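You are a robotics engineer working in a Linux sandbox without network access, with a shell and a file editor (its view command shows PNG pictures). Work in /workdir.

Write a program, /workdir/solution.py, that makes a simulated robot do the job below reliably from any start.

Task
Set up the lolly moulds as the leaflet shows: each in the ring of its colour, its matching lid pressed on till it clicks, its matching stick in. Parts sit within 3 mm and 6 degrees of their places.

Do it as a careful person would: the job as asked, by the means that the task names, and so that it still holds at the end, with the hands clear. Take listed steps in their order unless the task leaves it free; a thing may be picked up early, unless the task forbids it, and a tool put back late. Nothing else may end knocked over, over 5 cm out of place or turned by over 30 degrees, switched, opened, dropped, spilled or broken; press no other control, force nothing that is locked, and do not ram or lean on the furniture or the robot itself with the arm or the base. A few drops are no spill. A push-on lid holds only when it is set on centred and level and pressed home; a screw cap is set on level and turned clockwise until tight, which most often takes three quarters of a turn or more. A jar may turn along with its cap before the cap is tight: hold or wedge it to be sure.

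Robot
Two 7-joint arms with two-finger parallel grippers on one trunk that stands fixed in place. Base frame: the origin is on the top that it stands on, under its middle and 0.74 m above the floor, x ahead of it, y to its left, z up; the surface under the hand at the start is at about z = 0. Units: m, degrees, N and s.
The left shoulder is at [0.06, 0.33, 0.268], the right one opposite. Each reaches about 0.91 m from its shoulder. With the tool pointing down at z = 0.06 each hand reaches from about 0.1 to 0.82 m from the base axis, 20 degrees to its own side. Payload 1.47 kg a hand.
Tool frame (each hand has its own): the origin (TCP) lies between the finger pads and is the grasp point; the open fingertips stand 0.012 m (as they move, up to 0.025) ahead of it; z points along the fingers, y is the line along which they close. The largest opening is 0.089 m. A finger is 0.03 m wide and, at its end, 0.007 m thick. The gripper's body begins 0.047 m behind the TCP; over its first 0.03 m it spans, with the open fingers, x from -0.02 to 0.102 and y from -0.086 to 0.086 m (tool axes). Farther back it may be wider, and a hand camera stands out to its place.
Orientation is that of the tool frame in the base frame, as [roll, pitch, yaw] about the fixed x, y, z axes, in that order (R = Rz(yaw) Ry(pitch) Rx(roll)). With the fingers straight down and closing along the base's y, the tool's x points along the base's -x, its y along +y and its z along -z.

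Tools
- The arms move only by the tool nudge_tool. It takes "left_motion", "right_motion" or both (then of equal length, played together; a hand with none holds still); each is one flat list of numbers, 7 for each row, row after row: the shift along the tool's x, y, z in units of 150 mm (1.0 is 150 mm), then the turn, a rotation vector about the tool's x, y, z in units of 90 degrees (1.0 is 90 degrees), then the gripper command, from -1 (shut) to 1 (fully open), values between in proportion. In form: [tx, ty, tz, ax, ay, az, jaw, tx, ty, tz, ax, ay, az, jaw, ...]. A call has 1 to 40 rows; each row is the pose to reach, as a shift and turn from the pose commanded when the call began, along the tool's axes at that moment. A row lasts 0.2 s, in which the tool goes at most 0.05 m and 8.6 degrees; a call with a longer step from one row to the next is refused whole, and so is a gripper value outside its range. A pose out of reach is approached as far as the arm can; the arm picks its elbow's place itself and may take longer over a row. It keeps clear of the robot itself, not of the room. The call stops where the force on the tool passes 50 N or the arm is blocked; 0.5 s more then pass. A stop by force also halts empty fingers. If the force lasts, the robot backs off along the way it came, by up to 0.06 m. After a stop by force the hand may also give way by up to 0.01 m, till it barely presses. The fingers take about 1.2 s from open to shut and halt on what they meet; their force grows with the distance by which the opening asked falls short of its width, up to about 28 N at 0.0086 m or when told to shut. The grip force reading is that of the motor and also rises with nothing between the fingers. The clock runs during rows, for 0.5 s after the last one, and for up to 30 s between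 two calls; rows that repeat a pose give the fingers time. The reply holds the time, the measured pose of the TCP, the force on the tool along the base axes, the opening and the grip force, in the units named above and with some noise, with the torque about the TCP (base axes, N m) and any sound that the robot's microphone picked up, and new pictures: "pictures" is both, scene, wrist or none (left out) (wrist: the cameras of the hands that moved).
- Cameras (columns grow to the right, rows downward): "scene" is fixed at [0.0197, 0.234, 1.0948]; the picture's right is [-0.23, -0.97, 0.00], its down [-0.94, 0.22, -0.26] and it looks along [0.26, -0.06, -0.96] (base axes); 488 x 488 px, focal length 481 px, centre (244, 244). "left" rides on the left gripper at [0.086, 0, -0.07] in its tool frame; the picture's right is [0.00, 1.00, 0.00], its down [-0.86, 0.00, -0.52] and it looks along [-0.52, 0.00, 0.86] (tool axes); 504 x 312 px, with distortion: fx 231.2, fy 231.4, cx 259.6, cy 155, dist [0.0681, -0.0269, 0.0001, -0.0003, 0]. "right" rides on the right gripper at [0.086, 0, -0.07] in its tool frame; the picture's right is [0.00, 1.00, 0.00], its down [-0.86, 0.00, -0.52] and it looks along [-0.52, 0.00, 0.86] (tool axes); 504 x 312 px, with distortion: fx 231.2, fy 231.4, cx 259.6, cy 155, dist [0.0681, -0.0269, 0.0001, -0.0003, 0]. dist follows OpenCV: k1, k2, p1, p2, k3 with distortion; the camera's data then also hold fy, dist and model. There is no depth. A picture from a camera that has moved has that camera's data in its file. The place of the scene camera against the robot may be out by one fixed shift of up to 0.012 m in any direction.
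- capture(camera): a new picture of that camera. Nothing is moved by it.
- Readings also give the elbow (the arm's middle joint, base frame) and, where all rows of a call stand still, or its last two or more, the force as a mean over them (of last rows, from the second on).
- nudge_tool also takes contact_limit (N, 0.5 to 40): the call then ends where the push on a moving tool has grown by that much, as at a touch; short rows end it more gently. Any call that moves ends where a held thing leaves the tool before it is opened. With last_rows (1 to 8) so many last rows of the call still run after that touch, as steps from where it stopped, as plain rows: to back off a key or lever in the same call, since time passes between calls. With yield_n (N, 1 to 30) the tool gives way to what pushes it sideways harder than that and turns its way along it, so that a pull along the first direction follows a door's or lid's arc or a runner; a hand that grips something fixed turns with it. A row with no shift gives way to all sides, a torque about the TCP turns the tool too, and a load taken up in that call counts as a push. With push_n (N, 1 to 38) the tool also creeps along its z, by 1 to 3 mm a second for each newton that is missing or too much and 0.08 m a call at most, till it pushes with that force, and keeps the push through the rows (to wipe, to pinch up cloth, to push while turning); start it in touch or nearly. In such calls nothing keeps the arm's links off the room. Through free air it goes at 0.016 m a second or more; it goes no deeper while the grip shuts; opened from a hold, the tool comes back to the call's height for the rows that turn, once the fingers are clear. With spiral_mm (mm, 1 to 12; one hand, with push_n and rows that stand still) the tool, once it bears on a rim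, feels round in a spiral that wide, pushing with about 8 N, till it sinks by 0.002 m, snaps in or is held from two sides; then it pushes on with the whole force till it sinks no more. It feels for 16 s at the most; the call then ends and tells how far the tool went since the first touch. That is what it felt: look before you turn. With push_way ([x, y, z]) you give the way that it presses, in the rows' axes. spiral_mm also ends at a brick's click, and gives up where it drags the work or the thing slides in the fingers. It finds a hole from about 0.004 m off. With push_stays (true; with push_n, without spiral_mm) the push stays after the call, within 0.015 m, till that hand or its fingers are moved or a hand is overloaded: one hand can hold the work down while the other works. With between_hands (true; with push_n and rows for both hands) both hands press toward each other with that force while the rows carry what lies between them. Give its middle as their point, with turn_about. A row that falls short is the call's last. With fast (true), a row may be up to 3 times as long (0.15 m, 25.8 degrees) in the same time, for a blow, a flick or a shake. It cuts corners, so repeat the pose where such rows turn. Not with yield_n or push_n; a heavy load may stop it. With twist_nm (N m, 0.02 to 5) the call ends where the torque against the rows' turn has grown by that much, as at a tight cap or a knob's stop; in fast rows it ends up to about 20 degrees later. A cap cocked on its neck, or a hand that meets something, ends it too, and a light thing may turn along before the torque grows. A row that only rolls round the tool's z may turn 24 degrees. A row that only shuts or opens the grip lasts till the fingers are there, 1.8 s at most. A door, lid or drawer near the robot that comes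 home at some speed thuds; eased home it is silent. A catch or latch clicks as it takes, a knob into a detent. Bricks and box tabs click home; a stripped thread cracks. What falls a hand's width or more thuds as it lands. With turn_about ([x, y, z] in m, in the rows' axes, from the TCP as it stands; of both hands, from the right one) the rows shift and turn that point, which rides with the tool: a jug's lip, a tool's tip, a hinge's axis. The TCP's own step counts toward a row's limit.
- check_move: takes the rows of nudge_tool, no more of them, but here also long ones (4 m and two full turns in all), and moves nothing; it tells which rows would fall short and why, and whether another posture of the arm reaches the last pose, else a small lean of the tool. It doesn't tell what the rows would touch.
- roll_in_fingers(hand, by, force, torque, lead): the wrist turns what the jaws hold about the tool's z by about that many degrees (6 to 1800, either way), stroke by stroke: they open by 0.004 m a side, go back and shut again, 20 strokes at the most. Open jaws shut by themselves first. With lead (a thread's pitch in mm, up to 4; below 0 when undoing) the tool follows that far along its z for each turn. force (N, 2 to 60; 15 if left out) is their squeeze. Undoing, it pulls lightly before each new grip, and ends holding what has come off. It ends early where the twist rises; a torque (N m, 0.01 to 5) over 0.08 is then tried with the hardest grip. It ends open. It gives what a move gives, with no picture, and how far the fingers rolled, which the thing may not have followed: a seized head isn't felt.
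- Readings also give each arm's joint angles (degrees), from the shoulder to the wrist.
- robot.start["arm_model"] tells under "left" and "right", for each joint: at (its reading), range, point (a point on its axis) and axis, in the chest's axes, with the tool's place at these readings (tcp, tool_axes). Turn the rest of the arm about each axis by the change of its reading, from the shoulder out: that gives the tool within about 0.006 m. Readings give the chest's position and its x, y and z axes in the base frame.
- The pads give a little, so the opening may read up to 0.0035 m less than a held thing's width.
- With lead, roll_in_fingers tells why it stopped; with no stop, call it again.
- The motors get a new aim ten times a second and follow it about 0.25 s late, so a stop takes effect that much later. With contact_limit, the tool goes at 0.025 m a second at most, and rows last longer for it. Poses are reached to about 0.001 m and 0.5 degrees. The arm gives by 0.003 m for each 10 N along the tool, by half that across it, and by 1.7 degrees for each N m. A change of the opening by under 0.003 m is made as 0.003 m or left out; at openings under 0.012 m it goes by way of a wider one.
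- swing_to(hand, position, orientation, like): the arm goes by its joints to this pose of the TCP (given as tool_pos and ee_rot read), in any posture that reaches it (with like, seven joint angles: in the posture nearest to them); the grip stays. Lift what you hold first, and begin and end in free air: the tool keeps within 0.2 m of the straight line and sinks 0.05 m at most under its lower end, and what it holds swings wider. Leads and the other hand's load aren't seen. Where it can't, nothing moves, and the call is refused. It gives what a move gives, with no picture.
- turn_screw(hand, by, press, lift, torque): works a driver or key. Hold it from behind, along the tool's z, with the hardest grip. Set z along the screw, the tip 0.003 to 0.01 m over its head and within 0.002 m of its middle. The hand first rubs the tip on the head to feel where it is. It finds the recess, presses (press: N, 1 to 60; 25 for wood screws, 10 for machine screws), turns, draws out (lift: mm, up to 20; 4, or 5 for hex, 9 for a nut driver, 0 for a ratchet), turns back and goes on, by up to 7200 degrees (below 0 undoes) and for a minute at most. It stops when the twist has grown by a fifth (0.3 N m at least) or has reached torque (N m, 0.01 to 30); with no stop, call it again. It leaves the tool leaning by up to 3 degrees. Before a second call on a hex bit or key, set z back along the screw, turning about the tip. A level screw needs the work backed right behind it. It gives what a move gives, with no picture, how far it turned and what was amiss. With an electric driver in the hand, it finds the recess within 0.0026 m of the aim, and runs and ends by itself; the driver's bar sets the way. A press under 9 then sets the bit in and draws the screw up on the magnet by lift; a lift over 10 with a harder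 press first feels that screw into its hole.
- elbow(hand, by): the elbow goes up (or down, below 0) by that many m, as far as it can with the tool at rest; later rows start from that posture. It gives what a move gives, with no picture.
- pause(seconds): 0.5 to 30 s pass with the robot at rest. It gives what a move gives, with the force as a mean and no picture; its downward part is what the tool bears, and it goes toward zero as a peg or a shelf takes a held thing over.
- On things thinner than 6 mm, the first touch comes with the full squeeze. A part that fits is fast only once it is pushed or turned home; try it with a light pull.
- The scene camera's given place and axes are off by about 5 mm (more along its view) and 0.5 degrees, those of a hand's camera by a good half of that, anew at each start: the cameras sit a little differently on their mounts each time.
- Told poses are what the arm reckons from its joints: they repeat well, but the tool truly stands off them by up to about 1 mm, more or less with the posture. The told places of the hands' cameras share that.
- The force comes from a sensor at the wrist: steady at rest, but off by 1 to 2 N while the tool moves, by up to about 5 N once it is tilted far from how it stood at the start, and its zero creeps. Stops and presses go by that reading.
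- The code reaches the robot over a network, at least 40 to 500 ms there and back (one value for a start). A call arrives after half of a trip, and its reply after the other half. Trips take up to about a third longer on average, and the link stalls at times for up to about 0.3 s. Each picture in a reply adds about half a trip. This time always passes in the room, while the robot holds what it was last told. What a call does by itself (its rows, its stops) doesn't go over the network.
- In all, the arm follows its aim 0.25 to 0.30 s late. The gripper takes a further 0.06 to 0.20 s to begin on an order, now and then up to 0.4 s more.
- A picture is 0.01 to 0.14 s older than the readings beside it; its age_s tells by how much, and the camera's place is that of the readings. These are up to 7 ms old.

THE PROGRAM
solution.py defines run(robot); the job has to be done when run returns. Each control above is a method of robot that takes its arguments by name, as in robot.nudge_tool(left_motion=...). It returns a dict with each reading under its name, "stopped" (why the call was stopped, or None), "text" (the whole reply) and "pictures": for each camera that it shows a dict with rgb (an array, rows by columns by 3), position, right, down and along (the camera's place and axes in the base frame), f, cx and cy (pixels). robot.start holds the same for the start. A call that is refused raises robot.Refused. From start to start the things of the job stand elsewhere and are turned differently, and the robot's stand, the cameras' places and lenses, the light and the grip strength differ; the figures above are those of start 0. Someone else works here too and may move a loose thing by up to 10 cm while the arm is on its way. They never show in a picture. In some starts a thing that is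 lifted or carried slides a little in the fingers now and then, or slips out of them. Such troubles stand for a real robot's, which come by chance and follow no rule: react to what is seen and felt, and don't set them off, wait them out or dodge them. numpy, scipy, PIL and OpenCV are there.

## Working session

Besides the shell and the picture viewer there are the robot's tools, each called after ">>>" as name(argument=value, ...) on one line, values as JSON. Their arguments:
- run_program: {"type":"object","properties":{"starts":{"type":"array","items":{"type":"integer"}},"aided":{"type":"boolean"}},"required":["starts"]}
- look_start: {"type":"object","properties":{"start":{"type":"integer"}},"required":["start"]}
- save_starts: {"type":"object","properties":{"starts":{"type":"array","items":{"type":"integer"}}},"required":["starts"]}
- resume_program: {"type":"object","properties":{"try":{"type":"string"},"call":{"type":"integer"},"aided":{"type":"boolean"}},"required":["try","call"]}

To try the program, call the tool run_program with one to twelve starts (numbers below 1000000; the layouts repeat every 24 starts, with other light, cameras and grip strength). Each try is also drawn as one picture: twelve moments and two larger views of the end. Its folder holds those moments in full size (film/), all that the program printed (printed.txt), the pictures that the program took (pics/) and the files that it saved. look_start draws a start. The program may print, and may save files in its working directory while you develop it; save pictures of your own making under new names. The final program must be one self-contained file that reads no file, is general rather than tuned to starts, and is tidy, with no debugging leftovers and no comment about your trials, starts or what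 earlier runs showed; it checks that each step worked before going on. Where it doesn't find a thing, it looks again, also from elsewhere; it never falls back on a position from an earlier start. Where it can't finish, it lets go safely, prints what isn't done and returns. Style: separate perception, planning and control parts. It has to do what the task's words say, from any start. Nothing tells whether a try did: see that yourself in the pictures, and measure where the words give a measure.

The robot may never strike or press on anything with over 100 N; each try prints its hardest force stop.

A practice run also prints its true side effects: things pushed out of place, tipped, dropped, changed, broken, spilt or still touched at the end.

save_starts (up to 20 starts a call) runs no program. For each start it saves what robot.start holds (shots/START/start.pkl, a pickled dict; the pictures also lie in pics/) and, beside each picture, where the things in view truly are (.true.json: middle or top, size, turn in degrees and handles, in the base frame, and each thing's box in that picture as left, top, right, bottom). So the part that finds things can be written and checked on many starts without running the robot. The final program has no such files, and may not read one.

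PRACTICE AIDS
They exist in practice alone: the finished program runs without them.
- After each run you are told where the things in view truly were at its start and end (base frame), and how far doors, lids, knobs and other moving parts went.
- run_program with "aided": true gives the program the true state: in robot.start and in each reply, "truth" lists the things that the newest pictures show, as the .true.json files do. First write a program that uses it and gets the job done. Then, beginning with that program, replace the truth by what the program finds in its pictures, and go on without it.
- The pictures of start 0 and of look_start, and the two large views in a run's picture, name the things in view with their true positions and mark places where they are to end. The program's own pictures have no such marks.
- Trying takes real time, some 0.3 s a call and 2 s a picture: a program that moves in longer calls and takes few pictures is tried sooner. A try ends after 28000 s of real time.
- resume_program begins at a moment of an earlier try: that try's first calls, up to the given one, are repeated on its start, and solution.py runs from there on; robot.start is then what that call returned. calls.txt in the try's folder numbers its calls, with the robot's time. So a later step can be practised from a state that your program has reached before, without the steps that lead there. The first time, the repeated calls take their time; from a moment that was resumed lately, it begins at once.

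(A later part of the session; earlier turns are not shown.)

View /workdir/dev/a.png

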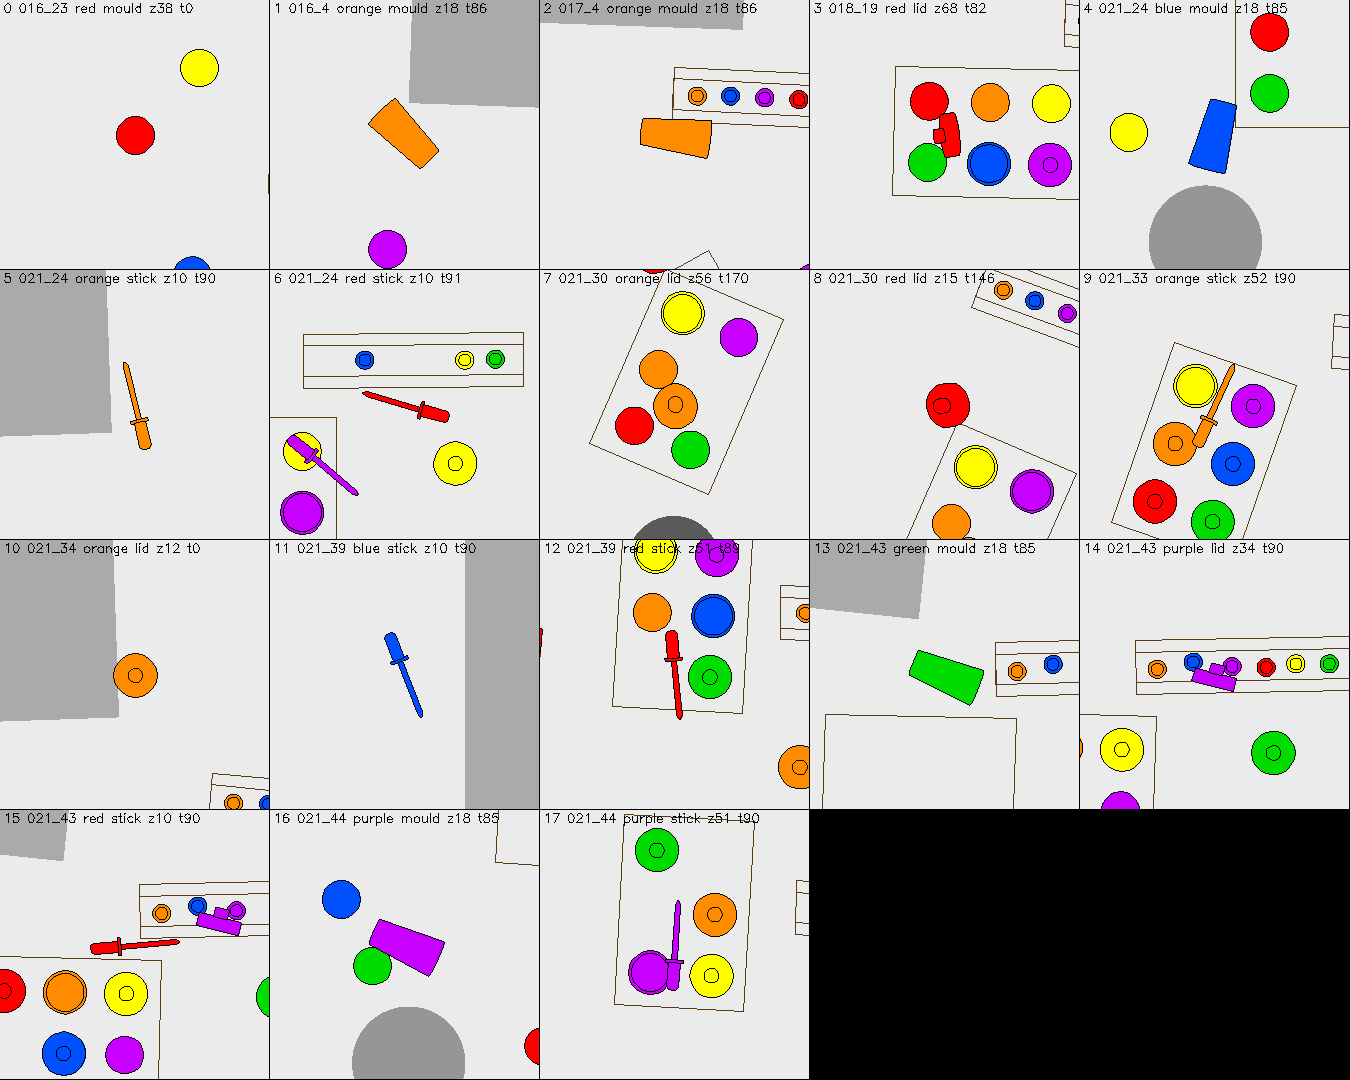

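```bash
cd /workdir && wc -l src/* && cat build.sh && cat src/10_model.py
```

```text
   424 src/10_model.py
   647 src/20_perception.py
   379 src/30_planning.py
   109 src/40_control.py
   107 src/45_motion.py
   301 src/50_job.py
  1967 total
#!/bin/bash
cd /workdir
cat src/[0-9]*.py > dev/core.py
if [ "$1" = final ]; then grep -v '# DEV$' dev/core.py > solution.py; else cat dev/core.py dev/rec_tail.py > solution.py; fi
if [ "$1" = drop ]; then echo "DROP = $2; SEED = ${3:-0}" >> solution.py; fi
python3 -m py_compile solution.py
"""Sets up the lolly mould set: moulds into their rings, lids pressed on, sticks in.

The file has five parts: the model of the things and the robot, perception, planning, control,
and the job that ties them together. Lengths are in m; angles are in radians unless named degrees.
"""
import heapq
from collections import namedtuple
from contextlib import suppress
from dataclasses import dataclass, field
from itertools import combinations, product

import cv2
import numpy as np
from scipy.spatial.transform import Rotation

# ======================================================================================
# Model: the things, the room and the robot
# ======================================================================================

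UP = np.array([0.0, 0.0, 1.0])
HANDS = ("left", "right")
HUES = {"red": 2, "orange": 25, "yellow": 48, "green": 130, "blue": 215, "purple": 275}
COLOURS = tuple(HUES)

# A shape is a solid of revolution: convex pieces, each a list of (height over the foot, radius).
Shape = namedtuple("Shape", "name pieces")
MOULD = Shape("mould", (((0.0, 0.015), (0.075, 0.021)),))
LID = Shape("lid", (((0.0, 0.024), (0.014, 0.024)), ((0.014, 0.008), (0.024, 0.008))))
STICK = Shape("stick", (((0.0, 0.001), (0.005, 0.003), (0.066, 0.003)),
                        ((0.066, 0.010), (0.069, 0.010)),
                        ((0.069, 0.0065), (0.096, 0.0065), (0.099, 0.004))))
MOULD_TOP = Shape("mould", (((0.035, 0.0178), (0.075, 0.021)),))
STICK_HEAD = Shape("stick", STICK.pieces[1:])
STICK_BLADE = Shape("stick", STICK.pieces[:2])
RING = Shape("ring", (((0.0, 0.029),),))
WHOLE = {"mould": MOULD, "lid": LID, "stick": STICK}
SHOWN_AT_FIRST = {"ring": RING, "stick": STICK_HEAD, "mould": MOULD, "lid": LID}
SHOWN_SEATED = {"mould": MOULD_TOP, "lid": LID, "stick": STICK_HEAD}
SHOWN_HELD = {"mould": MOULD, "lid": LID, "stick": STICK_BLADE}
SEATED_ON = {"mould": "ring", "lid": "mould", "stick": "lid"}

RING_HOLE = 0.021
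RING_PITCH = 0.068
STAND_SIZE = np.array([0.212, 0.144, 0.041])
HOLDER_SIZE = np.array([0.244, 0.060, 0.080])
HOLDER_RAIL = 0.034
LEAFLET_WIDTH = 0.42
LEAFLET_HEIGHT = 0.265
LEAFLET_LEAN = 0.5
REST_HEIGHT = {"mould": 0.0, "lid": 0.0, "stick": 0.014, "ring": STAND_SIZE[2]}
SEAT_HEIGHT = {"mould": 0.006, "lid": 0.071, "stick": 0.029}
MOUTH_HEIGHT = {"mould": 0.041, "lid": 0.081, "stick": 0.095}

UPPER_ARM = np.array([0.0525, 0.0, 0.293])
FOREARM = np.array([-0.0775, 0.0, 0.3426])
WRIST = np.array([-0.076, 0.0, 0.2468])
TOOL_AT_ZERO = np.diag([-1.0, -1.0, 1.0])
FULL_OPENING = 0.089

# Capsules (link, end, end, radius) of the right arm at zero angles, from its shoulder.
LINK_CAPSULES = (
    (0, (0, 0, -0.25), (0, 0, -0.21), 0.072), (0, (0, 0, -0.17), (0, 0, -0.13), 0.066),
    (0, (0, 0, -0.09), (0, 0, -0.05), 0.061), (1, (0, 0, 0), (0, 0.05, 0), 0.052),
    (2, (0, 0.082, 0), (0, 0.082, 0.11), 0.050), (2, (0, 0.04, 0.12), (0, 0, 0.12), 0.050),
    (2, (0, 0, 0.16), (0, 0, 0.20), 0.048), (3, (0.015, 0.012, 0.24), (0.0525, 0.012, 0.293), 0.048),
    (4, (0.0525, -0.03, 0.293), (0.0525, -0.076, 0.293), 0.049),
    (4, (0.015, -0.076, 0.335), (-0.025, -0.076, 0.38), 0.047),
    (4, (-0.025, -0.04, 0.385), (-0.025, 0, 0.39), 0.045), (4, (-0.025, 0, 0.44), (-0.025, 0, 0.49), 0.043),
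    (5, (-0.025, -0.025, 0.53), (-0.025, -0.06, 0.57), 0.038),
    (5, (-0.025, -0.06, 0.60), (-0.025, -0.06, 0.636), 0.038),
    (6, (-0.025, 0, 0.636), (-0.101, 0, 0.636), 0.044), (6, (-0.101, 0, 0.67), (-0.101, 0, 0.71), 0.042))
# Spheres in the tool frame, wider than the hand, that the robot will not bring up to its own parts.
HAND_GUARD = np.array([(-0.04, 0.0, -0.09, 0.041), (0.005, 0.034, -0.105, 0.047), (0.005, -0.034, -0.105, 0.047),
                       (0.003, 0.059, -0.067, 0.020), (0.003, -0.059, -0.067, 0.020)])
MAST_CAPSULES = (((0, 0, 0.02), (0, 0, 0.05), 0.052), ((0, 0, 0.11), (-0.25, 0, 0.85), 0.022))


def log(*words):  # DEV
    pass  # DEV
def other(hand):
    return HANDS[1 - HANDS.index(hand)]


def unit(vector):
    return vector / np.linalg.norm(vector, axis=-1, keepdims=True)


def turn(vector):
    """The rotation matrix of a rotation vector."""
    return Rotation.from_rotvec(vector).as_matrix()


def about(axis, angles):
    """Rotation matrices about the y axis (1) or the z axis (2) for an array of angles."""
    angles = np.asarray(angles, float)
    i, j = (axis + 1) % 3, (axis + 2) % 3
    matrices = np.zeros(angles.shape + (3, 3))
    matrices[..., axis, axis] = 1
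    matrices[..., i, i] = matrices[..., j, j] = np.cos(angles)
    matrices[..., j, i] = np.sin(angles)
    matrices[..., i, j] = -np.sin(angles)
    return matrices


def shortest_turn(start, end):
    """The least rotation that takes one unit vector to another."""
    cross = np.cross(start, end)
    sine = np.linalg.norm(cross)
    if sine < 1e-9:
        return np.eye(3) if start @ end > 0 else turn(np.pi * unit(np.cross(start, [0.6, 0.8, 0.1])))
    return turn(cross / sine * np.arctan2(sine, start @ end))


def angle_between(a, b):
    return float(np.arccos(np.clip(a @ b, -1, 1)))


def beads(start, end, spacing):
    """Points from start to end, at most the spacing apart."""
    start, end = np.array(start, float), np.array(end, float)
    return np.linspace(start, end, int(np.ceil(np.linalg.norm(end - start) / spacing)) + 1)


def fingertip_reach(opening):
    """How far the fingertips stand ahead of the TCP: the fingers swing on 55 mm links."""
    return np.sqrt(0.055 ** 2 - (opening / 2 - 0.009) ** 2) - 0.0297


@dataclass
class Pose:
    position: np.ndarray
    axes: np.ndarray

    def shifted(self, shift):
        return Pose(self.position + shift, self.axes)

    def inverse(self):
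        return Pose(-self.axes.T @ self.position, self.axes.T)


@dataclass
class Body:
    """A round coloured thing: the middle of its foot and the way of its axis."""
    shape: Shape
    colour: str
    foot: np.ndarray
    axis: np.ndarray = field(default_factory=UP.copy)

    @property
    def name(self):
        return self.shape.name

    @property
    def key(self):
        return self.name, self.colour

    @property
    def height(self):
        return self.shape.pieces[-1][-1][0]

    @property
    def middle(self):
        return self.at((self.shape.pieces[0][0][0] + self.height) / 2)

    @property
    def tilt(self):
        return angle_between(self.axis, UP)

    @property
    def lowest(self):
        return np.vstack(self.rims())[:, 2].min()

    def at(self, height):
        return self.foot + height * self.axis

    def carried(self, pose):
        """The body as seen from outside a frame with that pose."""
        return Body(self.shape, self.colour, pose.position + pose.axes @ self.foot, pose.axes @ self.axis)

    def placed(self, foot, axis=UP):
        return Body(self.shape, self.colour, np.array(foot, float), np.array(axis, float))

    def shown_as(self, shape):
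        return Body(shape, self.colour, self.foot, self.axis)

    def rims(self, count=40):
        """Points on the circles that bound each convex piece."""
        angles = np.linspace(0, 2 * np.pi, count, endpoint=False)
        circle = np.column_stack([np.cos(angles), np.sin(angles)]) @ shortest_turn(UP, self.axis)[:, :2].T
        return [np.vstack([self.at(height) + radius * circle for height, radius in piece])
                for piece in self.shape.pieces]

    def spheres(self):
        """Small spheres (x, y, z, radius) that cover the body's surface."""
        points = [beads(a, b, 0.015) for rim in self.rims(8) for a, b in zip(rim[:8], rim[-8:])]
        return np.column_stack([np.vstack(points), np.full(sum(map(len, points)), 0.002)])


Box = namedtuple("Box", "frame half")


def box_distance(points, box):
    outside = np.abs((points - box.frame.position) @ box.frame.axes) - box.half
    return np.linalg.norm(np.maximum(outside, 0), axis=-1) + np.minimum(outside.max(-1), 0)


def box_corners(box):
    """The corners of a box, as far as it is above the table."""
    corners = box.frame.position + (list(product((-1, 1), repeat=3)) * box.half) @ box.frame.axes.T
    return np.maximum(corners, [-np.inf, -np.inf, 0])


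def row_frame(points):
    """The middle of some points on the table, and axes with x along their longest way."""
    points = np.array(points)[:, :2]
    way = np.linalg.svd(points - points.mean(0))[2][0]
    return Pose(np.append(points.mean(0), 0.0), about(2, np.arctan2(way[1], way[0])))


class World:
    """What is known of the room. Until they are measured, wall and leaflet are taken to be close."""

    def __init__(self):
        self.bodies = {}
        self.seated = set()
        self.slots = {}
        self.strays = {}
        self.tried = []
        self.wall = -0.46
        self.leaflet = Pose(np.array([0.45, 0.0, 0.0]), np.eye(3))
        self.leaflet_width = 2.0

    def put(self, *bodies):
        for body in bodies:
            self.bodies[body.key] = body
            self.strays.pop(body.key, None)
            if body.shape is STICK_HEAD and abs(body.foot[2] - REST_HEIGHT["stick"]) < 0.002:
                self._note_slot(body)

    def put_seated(self, part):
        self.put(self.seat(part).shown_as(SHOWN_SEATED[part.name]))
        self.seated.add(part.key)

    def lose(self, body):
        """Notes that a part has left its known place, and must be looked for near it."""
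        self.bodies.pop(body.key, None)
        self.seated.discard(body.key)
        self.strays[body.key] = body.middle

    def rings(self):
        return [body for body in self.bodies.values() if body.shape is RING]

    def _note_slot(self, stick):
        """Notes where a stick stands in the holder. If it stands elsewhere than before, so does the holder."""
        shift = stick.foot - self.slots.setdefault(stick.colour, stick.foot)
        for colour in self.slots if np.linalg.norm(shift) > 0.01 else [stick.colour]:
            self.slots[colour] = self.slots[colour] + shift

    def stand(self):
        """The rings and all that sits in them."""
        return self.rings() + [self.bodies[key] for key in self.seated]

    def stand_middle(self):
        return np.mean([ring.foot for ring in self.rings()], 0)

    def loose(self):
        return [body for key, body in self.bodies.items() if body.shape is not RING and key not in self.seated]

    def missing(self):
        return [(name, colour) for name in SHOWN_AT_FIRST for colour in COLOURS if (name, colour) not in self.bodies]

    def can_seat(self, key):
        """Whether the step before is done for that part."""
        name, colour = key
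        return name == "mould" or (SEATED_ON[name], colour) in self.seated

    def seat(self, part):
        """The part where it belongs: in its ring, or on the part of the step before."""
        base = self.bodies[SEATED_ON[part.name], part.colour]
        return part.placed(np.append(base.foot[:2], SEAT_HEIGHT[part.name]))

    def furniture(self):
        """The stand and the stick holder, as boxes that are mirrored in the table."""
        boxes = []
        if self.rings():
            boxes.append(Box(row_frame([ring.foot for ring in self.rings()]), STAND_SIZE * [0.5, 0.5, 1]))
        if len(self.slots) > 1:
            frame = row_frame(list(self.slots.values()))
            boxes.append(Box(frame, np.array([HOLDER_SIZE[0] / 2, HOLDER_RAIL / 2, HOLDER_SIZE[2]])))
            boxes.append(Box(frame, np.array([HOLDER_SIZE[0] / 2, HOLDER_SIZE[1] / 2, 0.012])))
        return boxes

    def leaflet_distance(self, points):
        x, y, z = np.moveaxis((points - self.leaflet.position) @ self.leaflet.axes, -1, 0)
        return np.max([(LEAFLET_LEAN * z - x) / np.hypot(1, LEAFLET_LEAN), np.abs(y) - self.leaflet_width / 2,
                       z - LEAFLET_HEIGHT], 0)

    def leaflet_gap(self, start, end):
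        """How near a straight line comes to the leaflet."""
        return self.leaflet_distance(beads(start, end, 0.01)).min()


def hand_spheres(opening):
    """Spheres (x, y, z, radius) in the tool frame that cover the gripper and its camera."""
    tip, half = fingertip_reach(opening), opening / 2
    side = [(x, half + 0.004 + back / 12, tip - 0.004 - back, 0.0045 + back / 12)
            for x in (-0.011, 0, 0.011) for back in (0, 0.012, 0.024)]
    side += [(x, half + out, tip - back, 0.012)
             for x in (-0.007, 0.007) for out, back in ((0.011, 0.045), (0.027, 0.062))]
    side += [(0, half / 2 + 0.033, -0.062, 0.018), (0, 0.04, -0.09, 0.022),
             (0, 0.018, -0.077, 0.030), (0, 0.014, -0.11, 0.039)]
    middle = [(0, 0, -0.15, 0.042), (0.086, 0, -0.073, 0.025), (0.058, 0, -0.1, 0.015), (-0.04, 0, -0.165, 0.013)]
    return np.vstack([side, np.array(side) * [1, -1, 1, 1], middle])


class Arm:
    """The kinematics of one arm, for arrays of postures. The left arm mirrors the right one."""

    def __init__(self, hand, model, chest):
        self.side = 1.0 if hand == "right" else -1.0
        self.signs = np.array([self.side, 1] * 3 + [self.side])
        self.shoulder = np.array(chest) + model["point"][0]
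        self.low, self.high = np.radians(model["range"]).T
        spheres = [(link, *point * [1, self.side, 1], radius)
                   for link, a, b, radius in LINK_CAPSULES for point in beads(a, b, 0.045)]
        self.links = np.array([sphere[0] for sphere in spheres])
        self.centres = np.array([sphere[1:4] for sphere in spheres])
        self.radii = np.array([sphere[4] for sphere in spheres])
        wrist = UPPER_ARM + FOREARM
        self.pivots = np.array([[0, 0, 0]] * 3 + [UPPER_ARM, wrist, wrist, wrist + WRIST])

    def frames(self, postures):
        """Each link's rotation and shift from its place at zero angles."""
        axes = [np.tile(np.eye(3), (len(postures), 1, 1))]
        shifts = [np.tile(self.shoulder, (len(postures), 1))]
        for joint, pivot in enumerate(self.pivots):
            axes.append(axes[-1] @ about(1 if joint % 2 else 2, postures[:, joint] * self.signs[joint]))
            shifts.append(shifts[-1] + (axes[-2] - axes[-1]) @ pivot)
        return np.stack(axes, 1), np.stack(shifts, 1)

    def tools(self, postures):
        axes, shifts = self.frames(postures)
        return axes[:, 7] @ self.pivots[6] + shifts[:, 7], axes[:, 7] @ TOOL_AT_ZERO

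    def tool(self, posture):
        positions, axes = self.tools(posture[None])
        return Pose(positions[0], axes[0])

    def link_centres(self, postures):
        axes, shifts = self.frames(postures)
        return np.einsum("nsij,sj->nsi", axes[:, self.links], self.centres) + shifts[:, self.links]

    def spheres(self, posture, opening):
        """Spheres (x, y, z, radius) that cover the arm and its hand."""
        tool, hand = self.tool(posture), hand_spheres(opening)
        hand[:, :3] = tool.position + hand[:, :3] @ tool.axes.T
        return np.vstack([np.column_stack([self.link_centres(posture[None])[0], self.radii]), hand])

    def alike(self, one, another):
        """Whether two postures put the elbow, the forearm and the tool at nearly the same places."""
        pair = np.array([one, another])
        positions, axes = self.tools(pair)
        return (np.linalg.norm(np.subtract(*self.link_centres(pair)), axis=1)[self.links > 2].max() < 0.035
                and np.linalg.norm(np.subtract(*positions)) < 0.005 and np.abs(np.subtract(*axes)).max() < 0.03)

    def room_in_joints(self, postures):
        return np.minimum(postures - self.low, self.high - postures).min(-1)

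    def solutions(self, positions, axes):
        """Postures within the joint ranges for some tool poses, and the pose that each belongs to.

        With the last joint fixed, the wrist's middle is known and the rest follows in closed form.
        """
        last = np.radians(np.arange(-168, 169, 4.0))
        owner = np.repeat(np.arange(len(positions)), len(last))
        q7 = np.tile(last, len(positions))
        hand = axes[owner] @ TOOL_AT_ZERO @ about(2, -q7)
        wrist = positions[owner] - hand @ WRIST - self.shoulder
        upper, fore = np.linalg.norm(UPPER_ARM), np.linalg.norm(FOREARM)
        bend = ((wrist ** 2).sum(1) - upper ** 2 - fore ** 2) / (2 * upper * fore)
        q4 = np.arccos(np.clip(bend, -1, 1)) + angle_between(UPPER_ARM / upper, FOREARM / fore)
        from_forearm = about(1, -q4) @ UPPER_ARM + FOREARM
        from_hand = np.einsum("nji,nj->ni", hand, wrist)
        lean = from_forearm[:, 2] / np.hypot(from_hand[:, 0], from_hand[:, 2])
        exists = (np.abs(bend) < 0.985) & (np.abs(lean) < 1)
        postures = []
        for flip in (1, -1):
            q6 = flip * np.arccos(np.clip(lean, -1, 1)) - np.arctan2(from_hand[:, 0], from_hand[:, 2])
            seen = np.einsum("nij,nj->ni", about(1, q6), from_hand)
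            q5 = np.arctan2(0, from_forearm[:, 0]) - np.arctan2(seen[:, 1], seen[:, 0])
            top = hand @ about(1, -q6) @ about(2, -q5) @ about(1, -q4)
            for back in (1, -1):
                q1 = np.arctan2(back * top[:, 1, 2], back * top[:, 0, 2])
                q2 = back * np.arccos(np.clip(top[:, 2, 2], -1, 1))
                q3 = np.arctan2(back * top[:, 2, 1], -back * top[:, 2, 0])
                postures.append(np.column_stack([q1, q2, q3, q4, q5, q6, q7]))
        postures = np.vstack(postures) * self.signs
        postures = (postures - self.low) % (2 * np.pi) + self.low
        good = np.tile(exists, 4) & (self.room_in_joints(postures) > np.radians(4))
        return postures[good], np.tile(owner, 4)[good]

    def follow(self, postures, positions, axes, rounds=3):
        """The postures that the least joint motion leads to near tool poses, and how far they miss."""
        for _ in range(rounds):
            links, shifts = self.frames(postures)
            pivots = np.einsum("njab,jb->nja", links[:, 1:], self.pivots) + shifts[:, 1:]
            ways = np.stack([links[:, j + 1, :, 1 if j % 2 else 2] * self.signs[j] for j in range(7)], 1)
            jacobian = np.concatenate([np.cross(ways, pivots[:, 6:] - pivots), ways], 2)
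            off = Rotation.from_matrix(axes @ (links[:, 7] @ TOOL_AT_ZERO).transpose(0, 2, 1)).as_rotvec()
            error = np.hstack([positions - pivots[:, 6], off])
            normal = jacobian.transpose(0, 2, 1) @ jacobian + 1e-5 * np.eye(6)
            step = (jacobian @ np.linalg.solve(normal, error[..., None]))[..., 0]
            postures = postures + step / np.maximum(1, np.abs(step).max(1, keepdims=True) / 0.4)
        return postures, np.linalg.norm(self.tools(postures)[0] - positions, axis=1)


def wrist_family(postures):
    """0 for a wrist that is bent the usual way, else 1 or -1 by the way that the forearm is rolled over."""
    return np.where(postures[..., 5] > np.radians(-15), 0, np.sign(postures[..., 4]))


MAST = np.array([(*point, radius) for a, b, radius in MAST_CAPSULES for point in beads(a, b, 0.025)])
MAST_PLATE = Box(Pose(np.array([-0.025, 0.0, 0.104]), np.eye(3)), np.array([0.098, 0.026, 0.011]))
```

```bash
cd /workdir && cat src/30_planning.py
```

```text
# ======================================================================================
# Planning: clear postures, strokes and routes
# ======================================================================================

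PARK = np.radians([12, 10, 0, 47, 0, 123, 0])
JOINT_LEVERS = np.array([0.6, 0.6, 0.4, 0.45, 0.25, 0.25, 0.12])
JOINT_COSTS = np.array([0.3, 0.3, 0.3, 0.3, 0.3, 0.3, 0.12])
ROBOT_MARGIN = 0.008
OTHER_ARM_MARGIN = 0.008
ROOM_MARGIN = 0.012
LEAST_GAP = 0.002
ROUTE_MARGIN = 0.012
HEADINGS = np.radians(np.arange(0, 360, 15))
PLAY = 0.018
CARRY_HEIGHT = 0.145
STAND_BACK = {"mould": 0.0, "lid": 0.03, "stick": 0.035}
WRISTS = (0, 1, -1)
# Costs: of a plan that needs no bettering, of a pick that a stopover should replace, of each radian of a grasp's tilt.
EASY, CRAMPED, TILT_COST = 6.0, 11.0, 4.0
# How far from upright a part may be let go on the table, in degrees: it then stands, or lies ready for another turn.
RELEASE_TILTS = {"mould": (0, 85), "lid": (0, 25, 40, 90, 180), "stick": (85,)}
TOPPLES_AT = np.radians(55)

# A grasp: how high on the part's axis the fingertips cross it, how wide the part is there, how far the tool
# is tilted against the axis, how far toward the fingers' lower corner and behind their ends the crossing lies,
# whether the part can be seated when held so, and how far the fingers are spun from closing across the axis.
Grasp = namedtuple("Grasp", "tip width tilt aside depth seats spin", defaults=[0.0, 0.0, False, 0.0])
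Plan = namedtuple("Plan", "cost hand grasp wrist")

# A stroke is the tool's way between a work pose and a posture over it, as a list of shifts from the work pose.
Stroke = namedtuple("Stroke", "cost work way posture")


def either_way(*degrees):
    return [sign * np.radians(angle) for angle in degrees for sign in (1, -1)]


GRASPS = {
    "mould": [
        *(Grasp(0.056, 0.042, tilt, seats=True) for tilt in [0.0, *either_way(20, 35, 45, 58)]),
        *(Grasp(0.061, 0.042, tilt, depth=0.008) for tilt in either_way(72, 85, 100)),
        *(Grasp(0.058, 0.040, tilt) for tilt in either_way(125, 140)),
        *(Grasp(0.0375, 0.075, np.pi / 2, depth=0.008, spin=spin) for spin in either_way(90))],
    "lid": [
        Grasp(0.0147, 0.016, 0.0, aside=0.008, seats=True),
        *(Grasp(0.0147 + 0.007 * abs(np.sin(tilt)), 0.016, tilt, aside=0.008) for tilt in either_way(12, 22, 35, 45)),
        *(Grasp(0.007, 0.048, tilt, depth=0.004) for tilt in either_way(35, 50, 65, 80, 95, 110, 125, 140, 160)),
        *(Grasp(0.007, 0.014, np.pi / 2, depth=depth, spin=spin)
          for depth in (-0.011, -0.0155, -0.019) for spin in either_way(90))],
    "stick": [
        Grasp(0.072, 0.013, 0.0, seats=True),
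        *(Grasp(0.080, 0.013, tilt, aside=0.007, seats=True) for tilt in either_way(20, 35, 45, 55, 65)),
        *(Grasp(0.087, 0.013, tilt, depth=0.003) for tilt in either_way(83, 97)),
        *(Grasp(tip, 0.006, tilt, depth=0.002) for tip in (0.048, 0.034) for tilt in either_way(83, 97))]}


def body_distance(points, body):
    """The distance to a body whose pieces are taken as cylinders."""
    along = (points - body.foot) @ body.axis
    across = np.sqrt(np.maximum(((points - body.foot) ** 2).sum(-1) - along ** 2, 0))
    gaps = [np.maximum(across - max(radius for _, radius in piece),
                       np.maximum(piece[0][0] - along, along - piece[-1][0])) for piece in body.shape.pieces]
    return np.min(gaps, 0)


def sphere_gaps(centres, radii, others, other_radii):
    """For each row of spheres, the least gap to the other spheres."""
    squares = ((centres ** 2).sum(-1)[..., None] + (others ** 2).sum(-1)[..., None, :]
               - 2 * centres @ np.swapaxes(others, -1, -2))
    return (np.sqrt(np.maximum(squares, 0)) - radii[:, None] - other_radii).min((-1, -2))


class Space:
    """The room as one arm meets it, with a given opening of its hand and perhaps a load."""

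    def __init__(self, world, arm, other_arm, opening, load=None, skip=(), margin=0.0):
        self.world, self.arm, self.margin = world, arm, margin
        self.robot = np.vstack([other_arm + [0, 0, 0, OTHER_ARM_MARGIN], MAST])
        self.gripper = hand_spheres(opening)
        self.guarded = np.vstack([self.gripper, HAND_GUARD])
        self.laden = self.gripper if load is None else np.vstack([self.gripper, load.spheres()])
        self.boxes = world.furniture()
        self.bodies = [body for key, body in world.bodies.items() if key not in skip and body.shape is not RING]

    def thing_distance(self, points):
        """The distance from points to the table and the things on it."""
        distance = np.minimum(points[..., 2], 0.12)
        low = points[..., 2] < 0.22
        if low.any():
            gaps = [box_distance(points[low], box) for box in self.boxes]
            gaps += [body_distance(points[low], body) for body in self.bodies]
            distance[low] = np.min(gaps + [distance[low]], 0)
        return distance

    def room_distance(self, points):
        return np.minimum(self.world.leaflet_distance(points), points[..., 1] - self.world.wall)

    def _gaps(self, centres, radii):
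        plate = box_distance(centres, MAST_PLATE)
        return np.min([(self.thing_distance(centres) - radii).min(-1) - self.margin,
                       (self.room_distance(centres) - radii).min(-1) - ROOM_MARGIN,
                       (plate - radii).min(-1) - ROBOT_MARGIN,
                       sphere_gaps(centres, radii, self.robot[:, :3], self.robot[:, 3]) - ROBOT_MARGIN], 0)

    def hand_gaps(self, positions, axes, laden=False):
        spheres = self.laden if laden else self.gripper
        return self._gaps(positions[:, None] + spheres[:, :3] @ axes.transpose(0, 2, 1), spheres[:, 3])

    def arm_gaps(self, postures):
        """How far the arm's links stay from the room, and its far links and hand from its near ones."""
        arm = self.arm
        centres = arm.link_centres(postures)
        positions, axes = arm.tools(postures)
        hand = positions[:, None] + self.guarded[:, :3] @ axes.transpose(0, 2, 1)
        moving, near, far = arm.links > 1, arm.links < 3, arm.links > 4
        own = np.min([sphere_gaps(centres[:, far], arm.radii[far], centres[:, near], arm.radii[near]),
                      sphere_gaps(hand, self.guarded[:, 3], centres[:, ~far], arm.radii[~far]),
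                      sphere_gaps(hand[:, len(self.gripper):], HAND_GUARD[:, 3], self.robot[:, :3], self.robot[:, 3])], 0)
        return np.minimum(self._gaps(centres[:, moving], arm.radii[moving]), own - ROBOT_MARGIN)

    def gaps(self, postures):
        return np.minimum(self.arm_gaps(postures), self.hand_gaps(*self.arm.tools(postures), laden=True))

    def posture_costs(self, postures, present):
        """Favours an upright and bent elbow, a straight wrist, room in the joints and little travel."""
        swivel = np.abs(postures[:, 2] * np.sin(postures[:, 1])) + 0.5 * np.abs(postures[:, 4])
        cramped = np.maximum(0, 1 - self.arm.room_in_joints(postures) / np.radians(25)) ** 2
        stretched = crowding(postures[:, 3] - np.radians(25), np.radians(30))
        return swivel + 2 * cramped + stretched + 0.5 * np.abs(postures - present) @ JOINT_COSTS

    def repeat_cost(self, pose):
        """Makes a new attempt at a step differ from those before it."""
        return 5.0 * sum(arm is self.arm and np.linalg.norm(pose.position - tried.position) < 0.02
                         and np.abs(pose.axes - tried.axes).max() < 0.28 for arm, tried in self.world.tried)

    def strokes(self, poses, ways, present, wrist=0):
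        """The feasible strokes to some work poses with one family of the wrist, best first.

        For each pose, ways lists shifts from it, in order, up to the top of the stroke.
        """
        positions = np.array([pose.position for pose in poses])
        axes = np.array([pose.axes for pose in poses])
        ways = np.array(ways, float)
        corners = np.concatenate([np.zeros_like(ways[:, :1]), ways], 1)
        shifts = np.concatenate([np.linspace(a, b, 4)[1:] for a, b in
                                 zip(corners.transpose(1, 0, 2), ways.transpose(1, 0, 2))])
        hand_gaps = np.min([self.hand_gaps(positions + shift, axes) for shift in [0.0, *shifts]], 0)
        for shift in shifts[2:]:
            hand_gaps[self.hand_gaps(positions + shift, axes, laden=True) < 0] = 0
        usable = np.flatnonzero(hand_gaps > LEAST_GAP)
        if not len(usable):
            return []
        postures, owners = self.arm.solutions(positions[usable], axes[usable])
        kept = wrist_family(postures) == wrist
        postures, owners = postures[kept], usable[owners[kept]]
        costs = crowding(hand_gaps, 0.025) + [self.repeat_cost(pose) for pose in poses]
        costs = costs[owners] + self.posture_costs(postures, present)
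        order = np.argsort(costs)
        found = []
        for batch in np.array_split(order, max(1, len(order) // 200)):
            if len(found) >= 30 or not len(batch):
                break
            gaps = self.arm_gaps(postures[batch])
            batch, gaps = batch[gaps > LEAST_GAP], gaps[gaps > LEAST_GAP]
            if not len(batch):
                continue
            rising, which = postures[batch], owners[batch]
            for shift in shifts:
                rising, missed = self.arm.follow(rising, positions[which] + shift[which], axes[which])
                sound = (missed < 5e-4) & (self.arm.room_in_joints(rising) > np.radians(3)) & (rising[:, 3] > 0.62)
                gaps = np.where(sound, np.minimum(gaps, self.arm_gaps(rising)), -1)
            totals = costs[batch] + crowding(gaps, 0.03) + 4 * crowding(gaps, 0.01 + 0.003 * len(self.world.tried))
            found += [Stroke(total, poses[owner], ways[owner], posture)
                      for total, gap, owner, posture in zip(totals, gaps, which, rising) if gap > LEAST_GAP]
        return sorted(found, key=lambda stroke: stroke.cost)

    def route(self, start, goal):
        """Postures that lead from one posture to another by clear joint moves, or None."""
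        nodes = np.array([start, goal])
        node_gaps = self.gaps(nodes)
        if self._clear(start, goal, node_gaps):
            return [goal]
        vias = self._vias(start, goal)
        via_gaps = self.gaps(vias)
        keep = via_gaps > min(LEAST_GAP, node_gaps.max())
        keep &= np.isin(wrist_family(vias), wrist_family(nodes))
        nodes, node_gaps = np.vstack([nodes, vias[keep]]), np.append(node_gaps, via_gaps[keep])
        lengths = np.linalg.norm((nodes[:, None] - nodes) * JOINT_LEVERS, axis=2) + 0.15
        queue, reached = [(0.0, 0.0, 0, ())], set()
        for _ in range(2500):
            if not queue:
                break
            _, gone, node, trail = heapq.heappop(queue)
            if node in reached or trail and not self._clear(nodes[trail[-1]], nodes[node],
                                                            node_gaps[[trail[-1], node]]):
                continue
            if node == 1:
                return [nodes[k] for k in trail[1:]] + [goal]
            reached.add(node)
            for other in set(range(len(nodes))) - reached:
                so_far = gone + lengths[node, other]
                heapq.heappush(queue, (so_far + (other != 1) * lengths[other, 1], so_far, other, trail + (node,)))
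        return None

    def _clear(self, start, goal, end_gaps):
        """Whether a joint move keeps its distance; near an end it may be as close as that end is."""
        length = np.abs(goal - start) @ JOINT_LEVERS
        shares = np.linspace(0, 1, int(length / 0.025) + 3)[1:-1]
        needed = np.min([np.full(len(shares), LEAST_GAP), end_gaps[0] - 0.001 + 0.05 * shares * length,
                         end_gaps[1] - 0.001 + 0.05 * (1 - shares) * length], 0)
        postures = start + shares[:, None] * (goal - start)
        return all((self.gaps(postures[k::3]) >= needed[k::3]).all() for k in range(min(3, len(shares))))

    def _vias(self, start, goal):
        """Postures near the direct move, with the hand raised or drawn aside, and some over the table."""
        shares = np.array([0, 0.25, 0.5, 0.75, 1])
        offsets = np.array([(0, 0, 0.04), (0, 0, 0.1), (0, 0, 0.22), (0.08, 0, 0.03), (0.16, 0, 0.1), (0.3, 0, 0.12),
                            (-0.1, 0, 0.08), (0.05, 0.12, 0.08), (0.05, -0.12, 0.08)])
        postures = np.repeat(start + shares[:, None] * (goal - start), len(offsets), 0)
        positions, axes = self.arm.tools(postures)
        postures, _ = self.arm.follow(postures, positions + np.tile(offsets, (len(shares), 1)), axes, rounds=8)
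        general = np.radians([(heading + twist, lean, -twist, bend, 0, 180 - lean - bend, 0)
                              for heading in (-45, 15, 60) for twist in (0, 45) for lean, bend in ((0, 90), (-15, 125))])
        general[:, 6] = (start[6] + goal[6]) / 2
        postures = np.vstack([postures, general, PARK])
        return postures[self.arm.room_in_joints(postures) > np.radians(2)]

    def can_glide(self, posture, poses):
        """Whether the arm stays clear as the tool is led through some poses."""
        postures = [posture[None]]
        for pose in poses:
            postures.append(self.arm.follow(postures[-1], pose.position[None], pose.axes[None], rounds=8)[0])
        gaps = self.arm_gaps(np.vstack(postures))
        return gaps.min() >= min(0, gaps[0])

    def pieces(self, start, goal):
        """Splits a joint move until the tool keeps near the straight line of each piece.

        The robot finds a posture with the forearm rolled over only from a similar one.
        """
        shares = np.linspace(0, 1, 9)[:, None]
        positions = self.arm.tools(start + shares * (goal - start))[0]
        astray = np.linalg.norm(positions - positions[0] - shares * (positions[-1] - positions[0]), axis=1).max()
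        easy = min(max(abs(start[4]), abs(goal[4])), np.abs(goal - start)[:6].max()) < np.radians(24)
        if easy and astray < 0.15 and positions[:, 2].min() > positions[[0, -1], 2].min() - 0.03:
            return [goal]
        middle = (start + goal) / 2
        return self.pieces(start, middle) + self.pieces(middle, goal)


def crowding(gaps, wanted):
    return 3 * np.clip(1 - gaps / wanted, 0, None) ** 2


def downward(heading):
    """Tool axes with the fingers straight down and the camera on the side away from the heading."""
    return about(2, heading) @ np.diag([-1.0, 1.0, -1.0])


def grasp_pose(part, grasp, heading):
    """The tool's pose for a grasp, turned by the heading about the part's axis. At 0 the fingers close level."""
    frame = about(2, np.arctan2(part.axis[1], part.axis[0])) @ about(1, part.tilt)
    axes = frame @ downward(heading) @ about(1, grasp.tilt) @ about(2, grasp.spin)
    aside = grasp.aside * np.clip(-axes[2, 0] / 0.2, -1, 1)
    return Pose(part.at(grasp.tip) - axes @ [aside, 0, fingertip_reach(grasp.width) - grasp.depth], axes)


def aligned(axes, load, target):
    """The tool's pose, with axes near the given ones, that brings its load to the target."""
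    axes = shortest_turn(axes @ load.axis, target.axis) @ axes
    return Pose(target.foot - axes @ load.foot, axes)


class Planner:
    """Chooses hands, grasps and strokes. It counts on the idle arm being parked."""

    def __init__(self, world, arms, posture_of):
        self.world, self.arms, self.posture_of = world, arms, posture_of

    def space(self, hand, opening, load=None, skip=()):
        idle = self.arms[other(hand)].spheres(PARK, FULL_OPENING)
        return Space(self.world, self.arms[hand], idle, opening, load, skip)

    def picks(self, hand, part, grasp, wrist):
        """Strokes that take the part. They lead back along the tool, or straight out of a holder, and then up."""
        poses = [grasp_pose(part, grasp, heading) for heading in HEADINGS]
        poses = [pose for pose in poses if pose.axes[2, 2] < -0.42 and abs(pose.axes[2, 1]) < 0.3]
        if not poses:
            return []
        enclosed = any(box_distance(part.foot, box) < -0.005 for box in self.world.furniture())
        points, ways = np.vstack(part.rims(12)) - part.at(grasp.tip), []
        for pose in poses:
            back = part.axis if enclosed else -pose.axes[:, 2]
            rise = max(0.01, CARRY_HEIGHT - min(part.lowest, part.foot[2]) - 0.075 * back[2])
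            ways.append([min(0.06, (points @ back).max() + 0.01) * back, 0.075 * back, 0.075 * back + rise * UP])
        space = self.space(hand, grasp.width + PLAY, None if enclosed else part.carried(poses[0].inverse()), {part.key})
        return space.strokes(poses, ways, self.posture_of(hand), wrist)

    def placings(self, hand, load, grasp, wrist, target):
        """Strokes that set the load down. At their top the hand stands back, so that the camera sees past the load."""
        level = aligned(downward(0.0), load, target)
        pivot = target.middle
        poses = [Pose(pivot + spin @ (level.position - pivot), spin @ level.axes) for spin in about(2, HEADINGS)]
        ways = [[approach_height(target) * UP, (approach_height(target) + 0.012) * UP,
                 (CARRY_HEIGHT - target.lowest) * UP + STAND_BACK[load.name] * unit(np.cross(pose.axes[:, 1], UP))]
                for pose in poses]
        skip = {load.key} | {(name, load.colour) for name in WHOLE if (name, load.colour) in self.world.seated}
        return self.space(hand, grasp.width + PLAY, load, skip).strokes(poses, ways, self.posture_of(hand), wrist)

    def direct(self, part, active=None):
        """The best plan to pick a part and seat it with one hand, or None. A laden wrist does not roll over."""
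        seat, plans = self.world.seat(part), []
        for grasp, wrist in product((grasp for grasp in GRASPS[part.name] if grasp.seats), WRISTS):
            handicap = TILT_COST * abs(grasp.tilt)
            for hand in HANDS:
                picks = self.picks(hand, part, grasp, wrist)
                placings = picks and self.placings(hand, part.carried(picks[0].work.inverse()), grasp, wrist, seat)
                if placings:
                    cost = picks[0].cost + placings[0].cost + handicap + 0.8 * (hand != active)
                    plans.append(Plan(cost, hand, grasp, wrist))
            if plans and min(plans).cost < EASY + handicap:
                break
        return min(plans, default=None)

    def free_spots(self, key):
        """Places on the table with room for a part, the roomiest first."""
        space = self.space(HANDS[0], 0.0, skip={key})
        spots = np.array([(x, y, 0.0) for x in np.arange(0.2, 0.53, 0.02) for y in np.arange(-0.55, 0.56, 0.02)])
        room = np.min([space.room_distance(spots)] + [box_distance(spots, box) for box in space.boxes]
                      + [body_distance(spots + 0.007 * UP, body) for body in space.bodies], 0)
        scores = np.minimum(room, 0.1) - 0.1 * np.linalg.norm(spots - [0.35, 0, 0], axis=1)
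        chosen = []
        for index in np.argsort(-scores):
            if room[index] > 0.045 and all(np.linalg.norm(spots[index] - spot) > 0.08 for spot in chosen):
                chosen.append(spots[index])
        return chosen[:10]

    def stopover(self, hand, load, grasp, wrist, tilt):
        """Strokes that let the load go on the table, at that tilt, at a place from where it can be seated."""
        lean = np.sign(grasp.tilt) * (abs(grasp.tilt) - tilt)
        if abs(lean) > np.radians(66):
            return []
        hanging = load.carried(Pose(np.zeros(3), downward(0.0) @ about(1, lean))) if tilt else load.placed(np.zeros(3))
        for spot in self.free_spots(load.key):
            target = hanging.placed(hanging.foot + spot - [*hanging.middle[:2], hanging.lowest], hanging.axis)
            strokes = self.placings(hand, load, grasp, wrist, target)
            upright = strokes and self.direct(load.placed(spot))
            if upright and (tilt < TOPPLES_AT or load.name == "lid"):
                return strokes
            for work in {id(stroke.work): stroke.work for stroke in strokes if upright}.values():
                lying = self.direct(load.carried(work))
                if lying and lying.cost < upright.cost + EASY:
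                    return [stroke for stroke in strokes if stroke.work is work]
        return []

    def choose(self, part, active):
        """A plan that seats the part, or else leaves it more upright or easier to get at; None if there is neither."""
        plan = self.direct(part, active)
        if plan is not None and self.picks(plan.hand, part, plan.grasp, plan.wrist)[0].cost < CRAMPED:
            return plan
        picks = [(Plan(stroke.cost + TILT_COST * abs(grasp.tilt), hand, grasp, wrist), stroke.work)
                 for grasp, hand, wrist in product(GRASPS[part.name], HANDS, WRISTS)
                 for stroke in self.picks(hand, part, grasp, wrist)[:1]]
        for tilt in release_tilts(part):
            for detour, work in sorted(picks, key=lambda pick: pick[0].cost)[:8]:
                if self.stopover(detour.hand, part.carried(work.inverse()), detour.grasp, detour.wrist, tilt):
                    return detour
        return plan


def release_tilts(part):
    """The tilts at which a part that is taken from this pose may be let go, the best first."""
    return [tilt for tilt in np.radians(RELEASE_TILTS[part.name]) if tilt < part.tilt + 0.4]


def approach_height(target):
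    """How far over the target a load still hangs free of its seat."""
    return (MOUTH_HEIGHT[target.name] - target.foot[2] if target.lowest > 0.003 else 0.004) + 0.011
```

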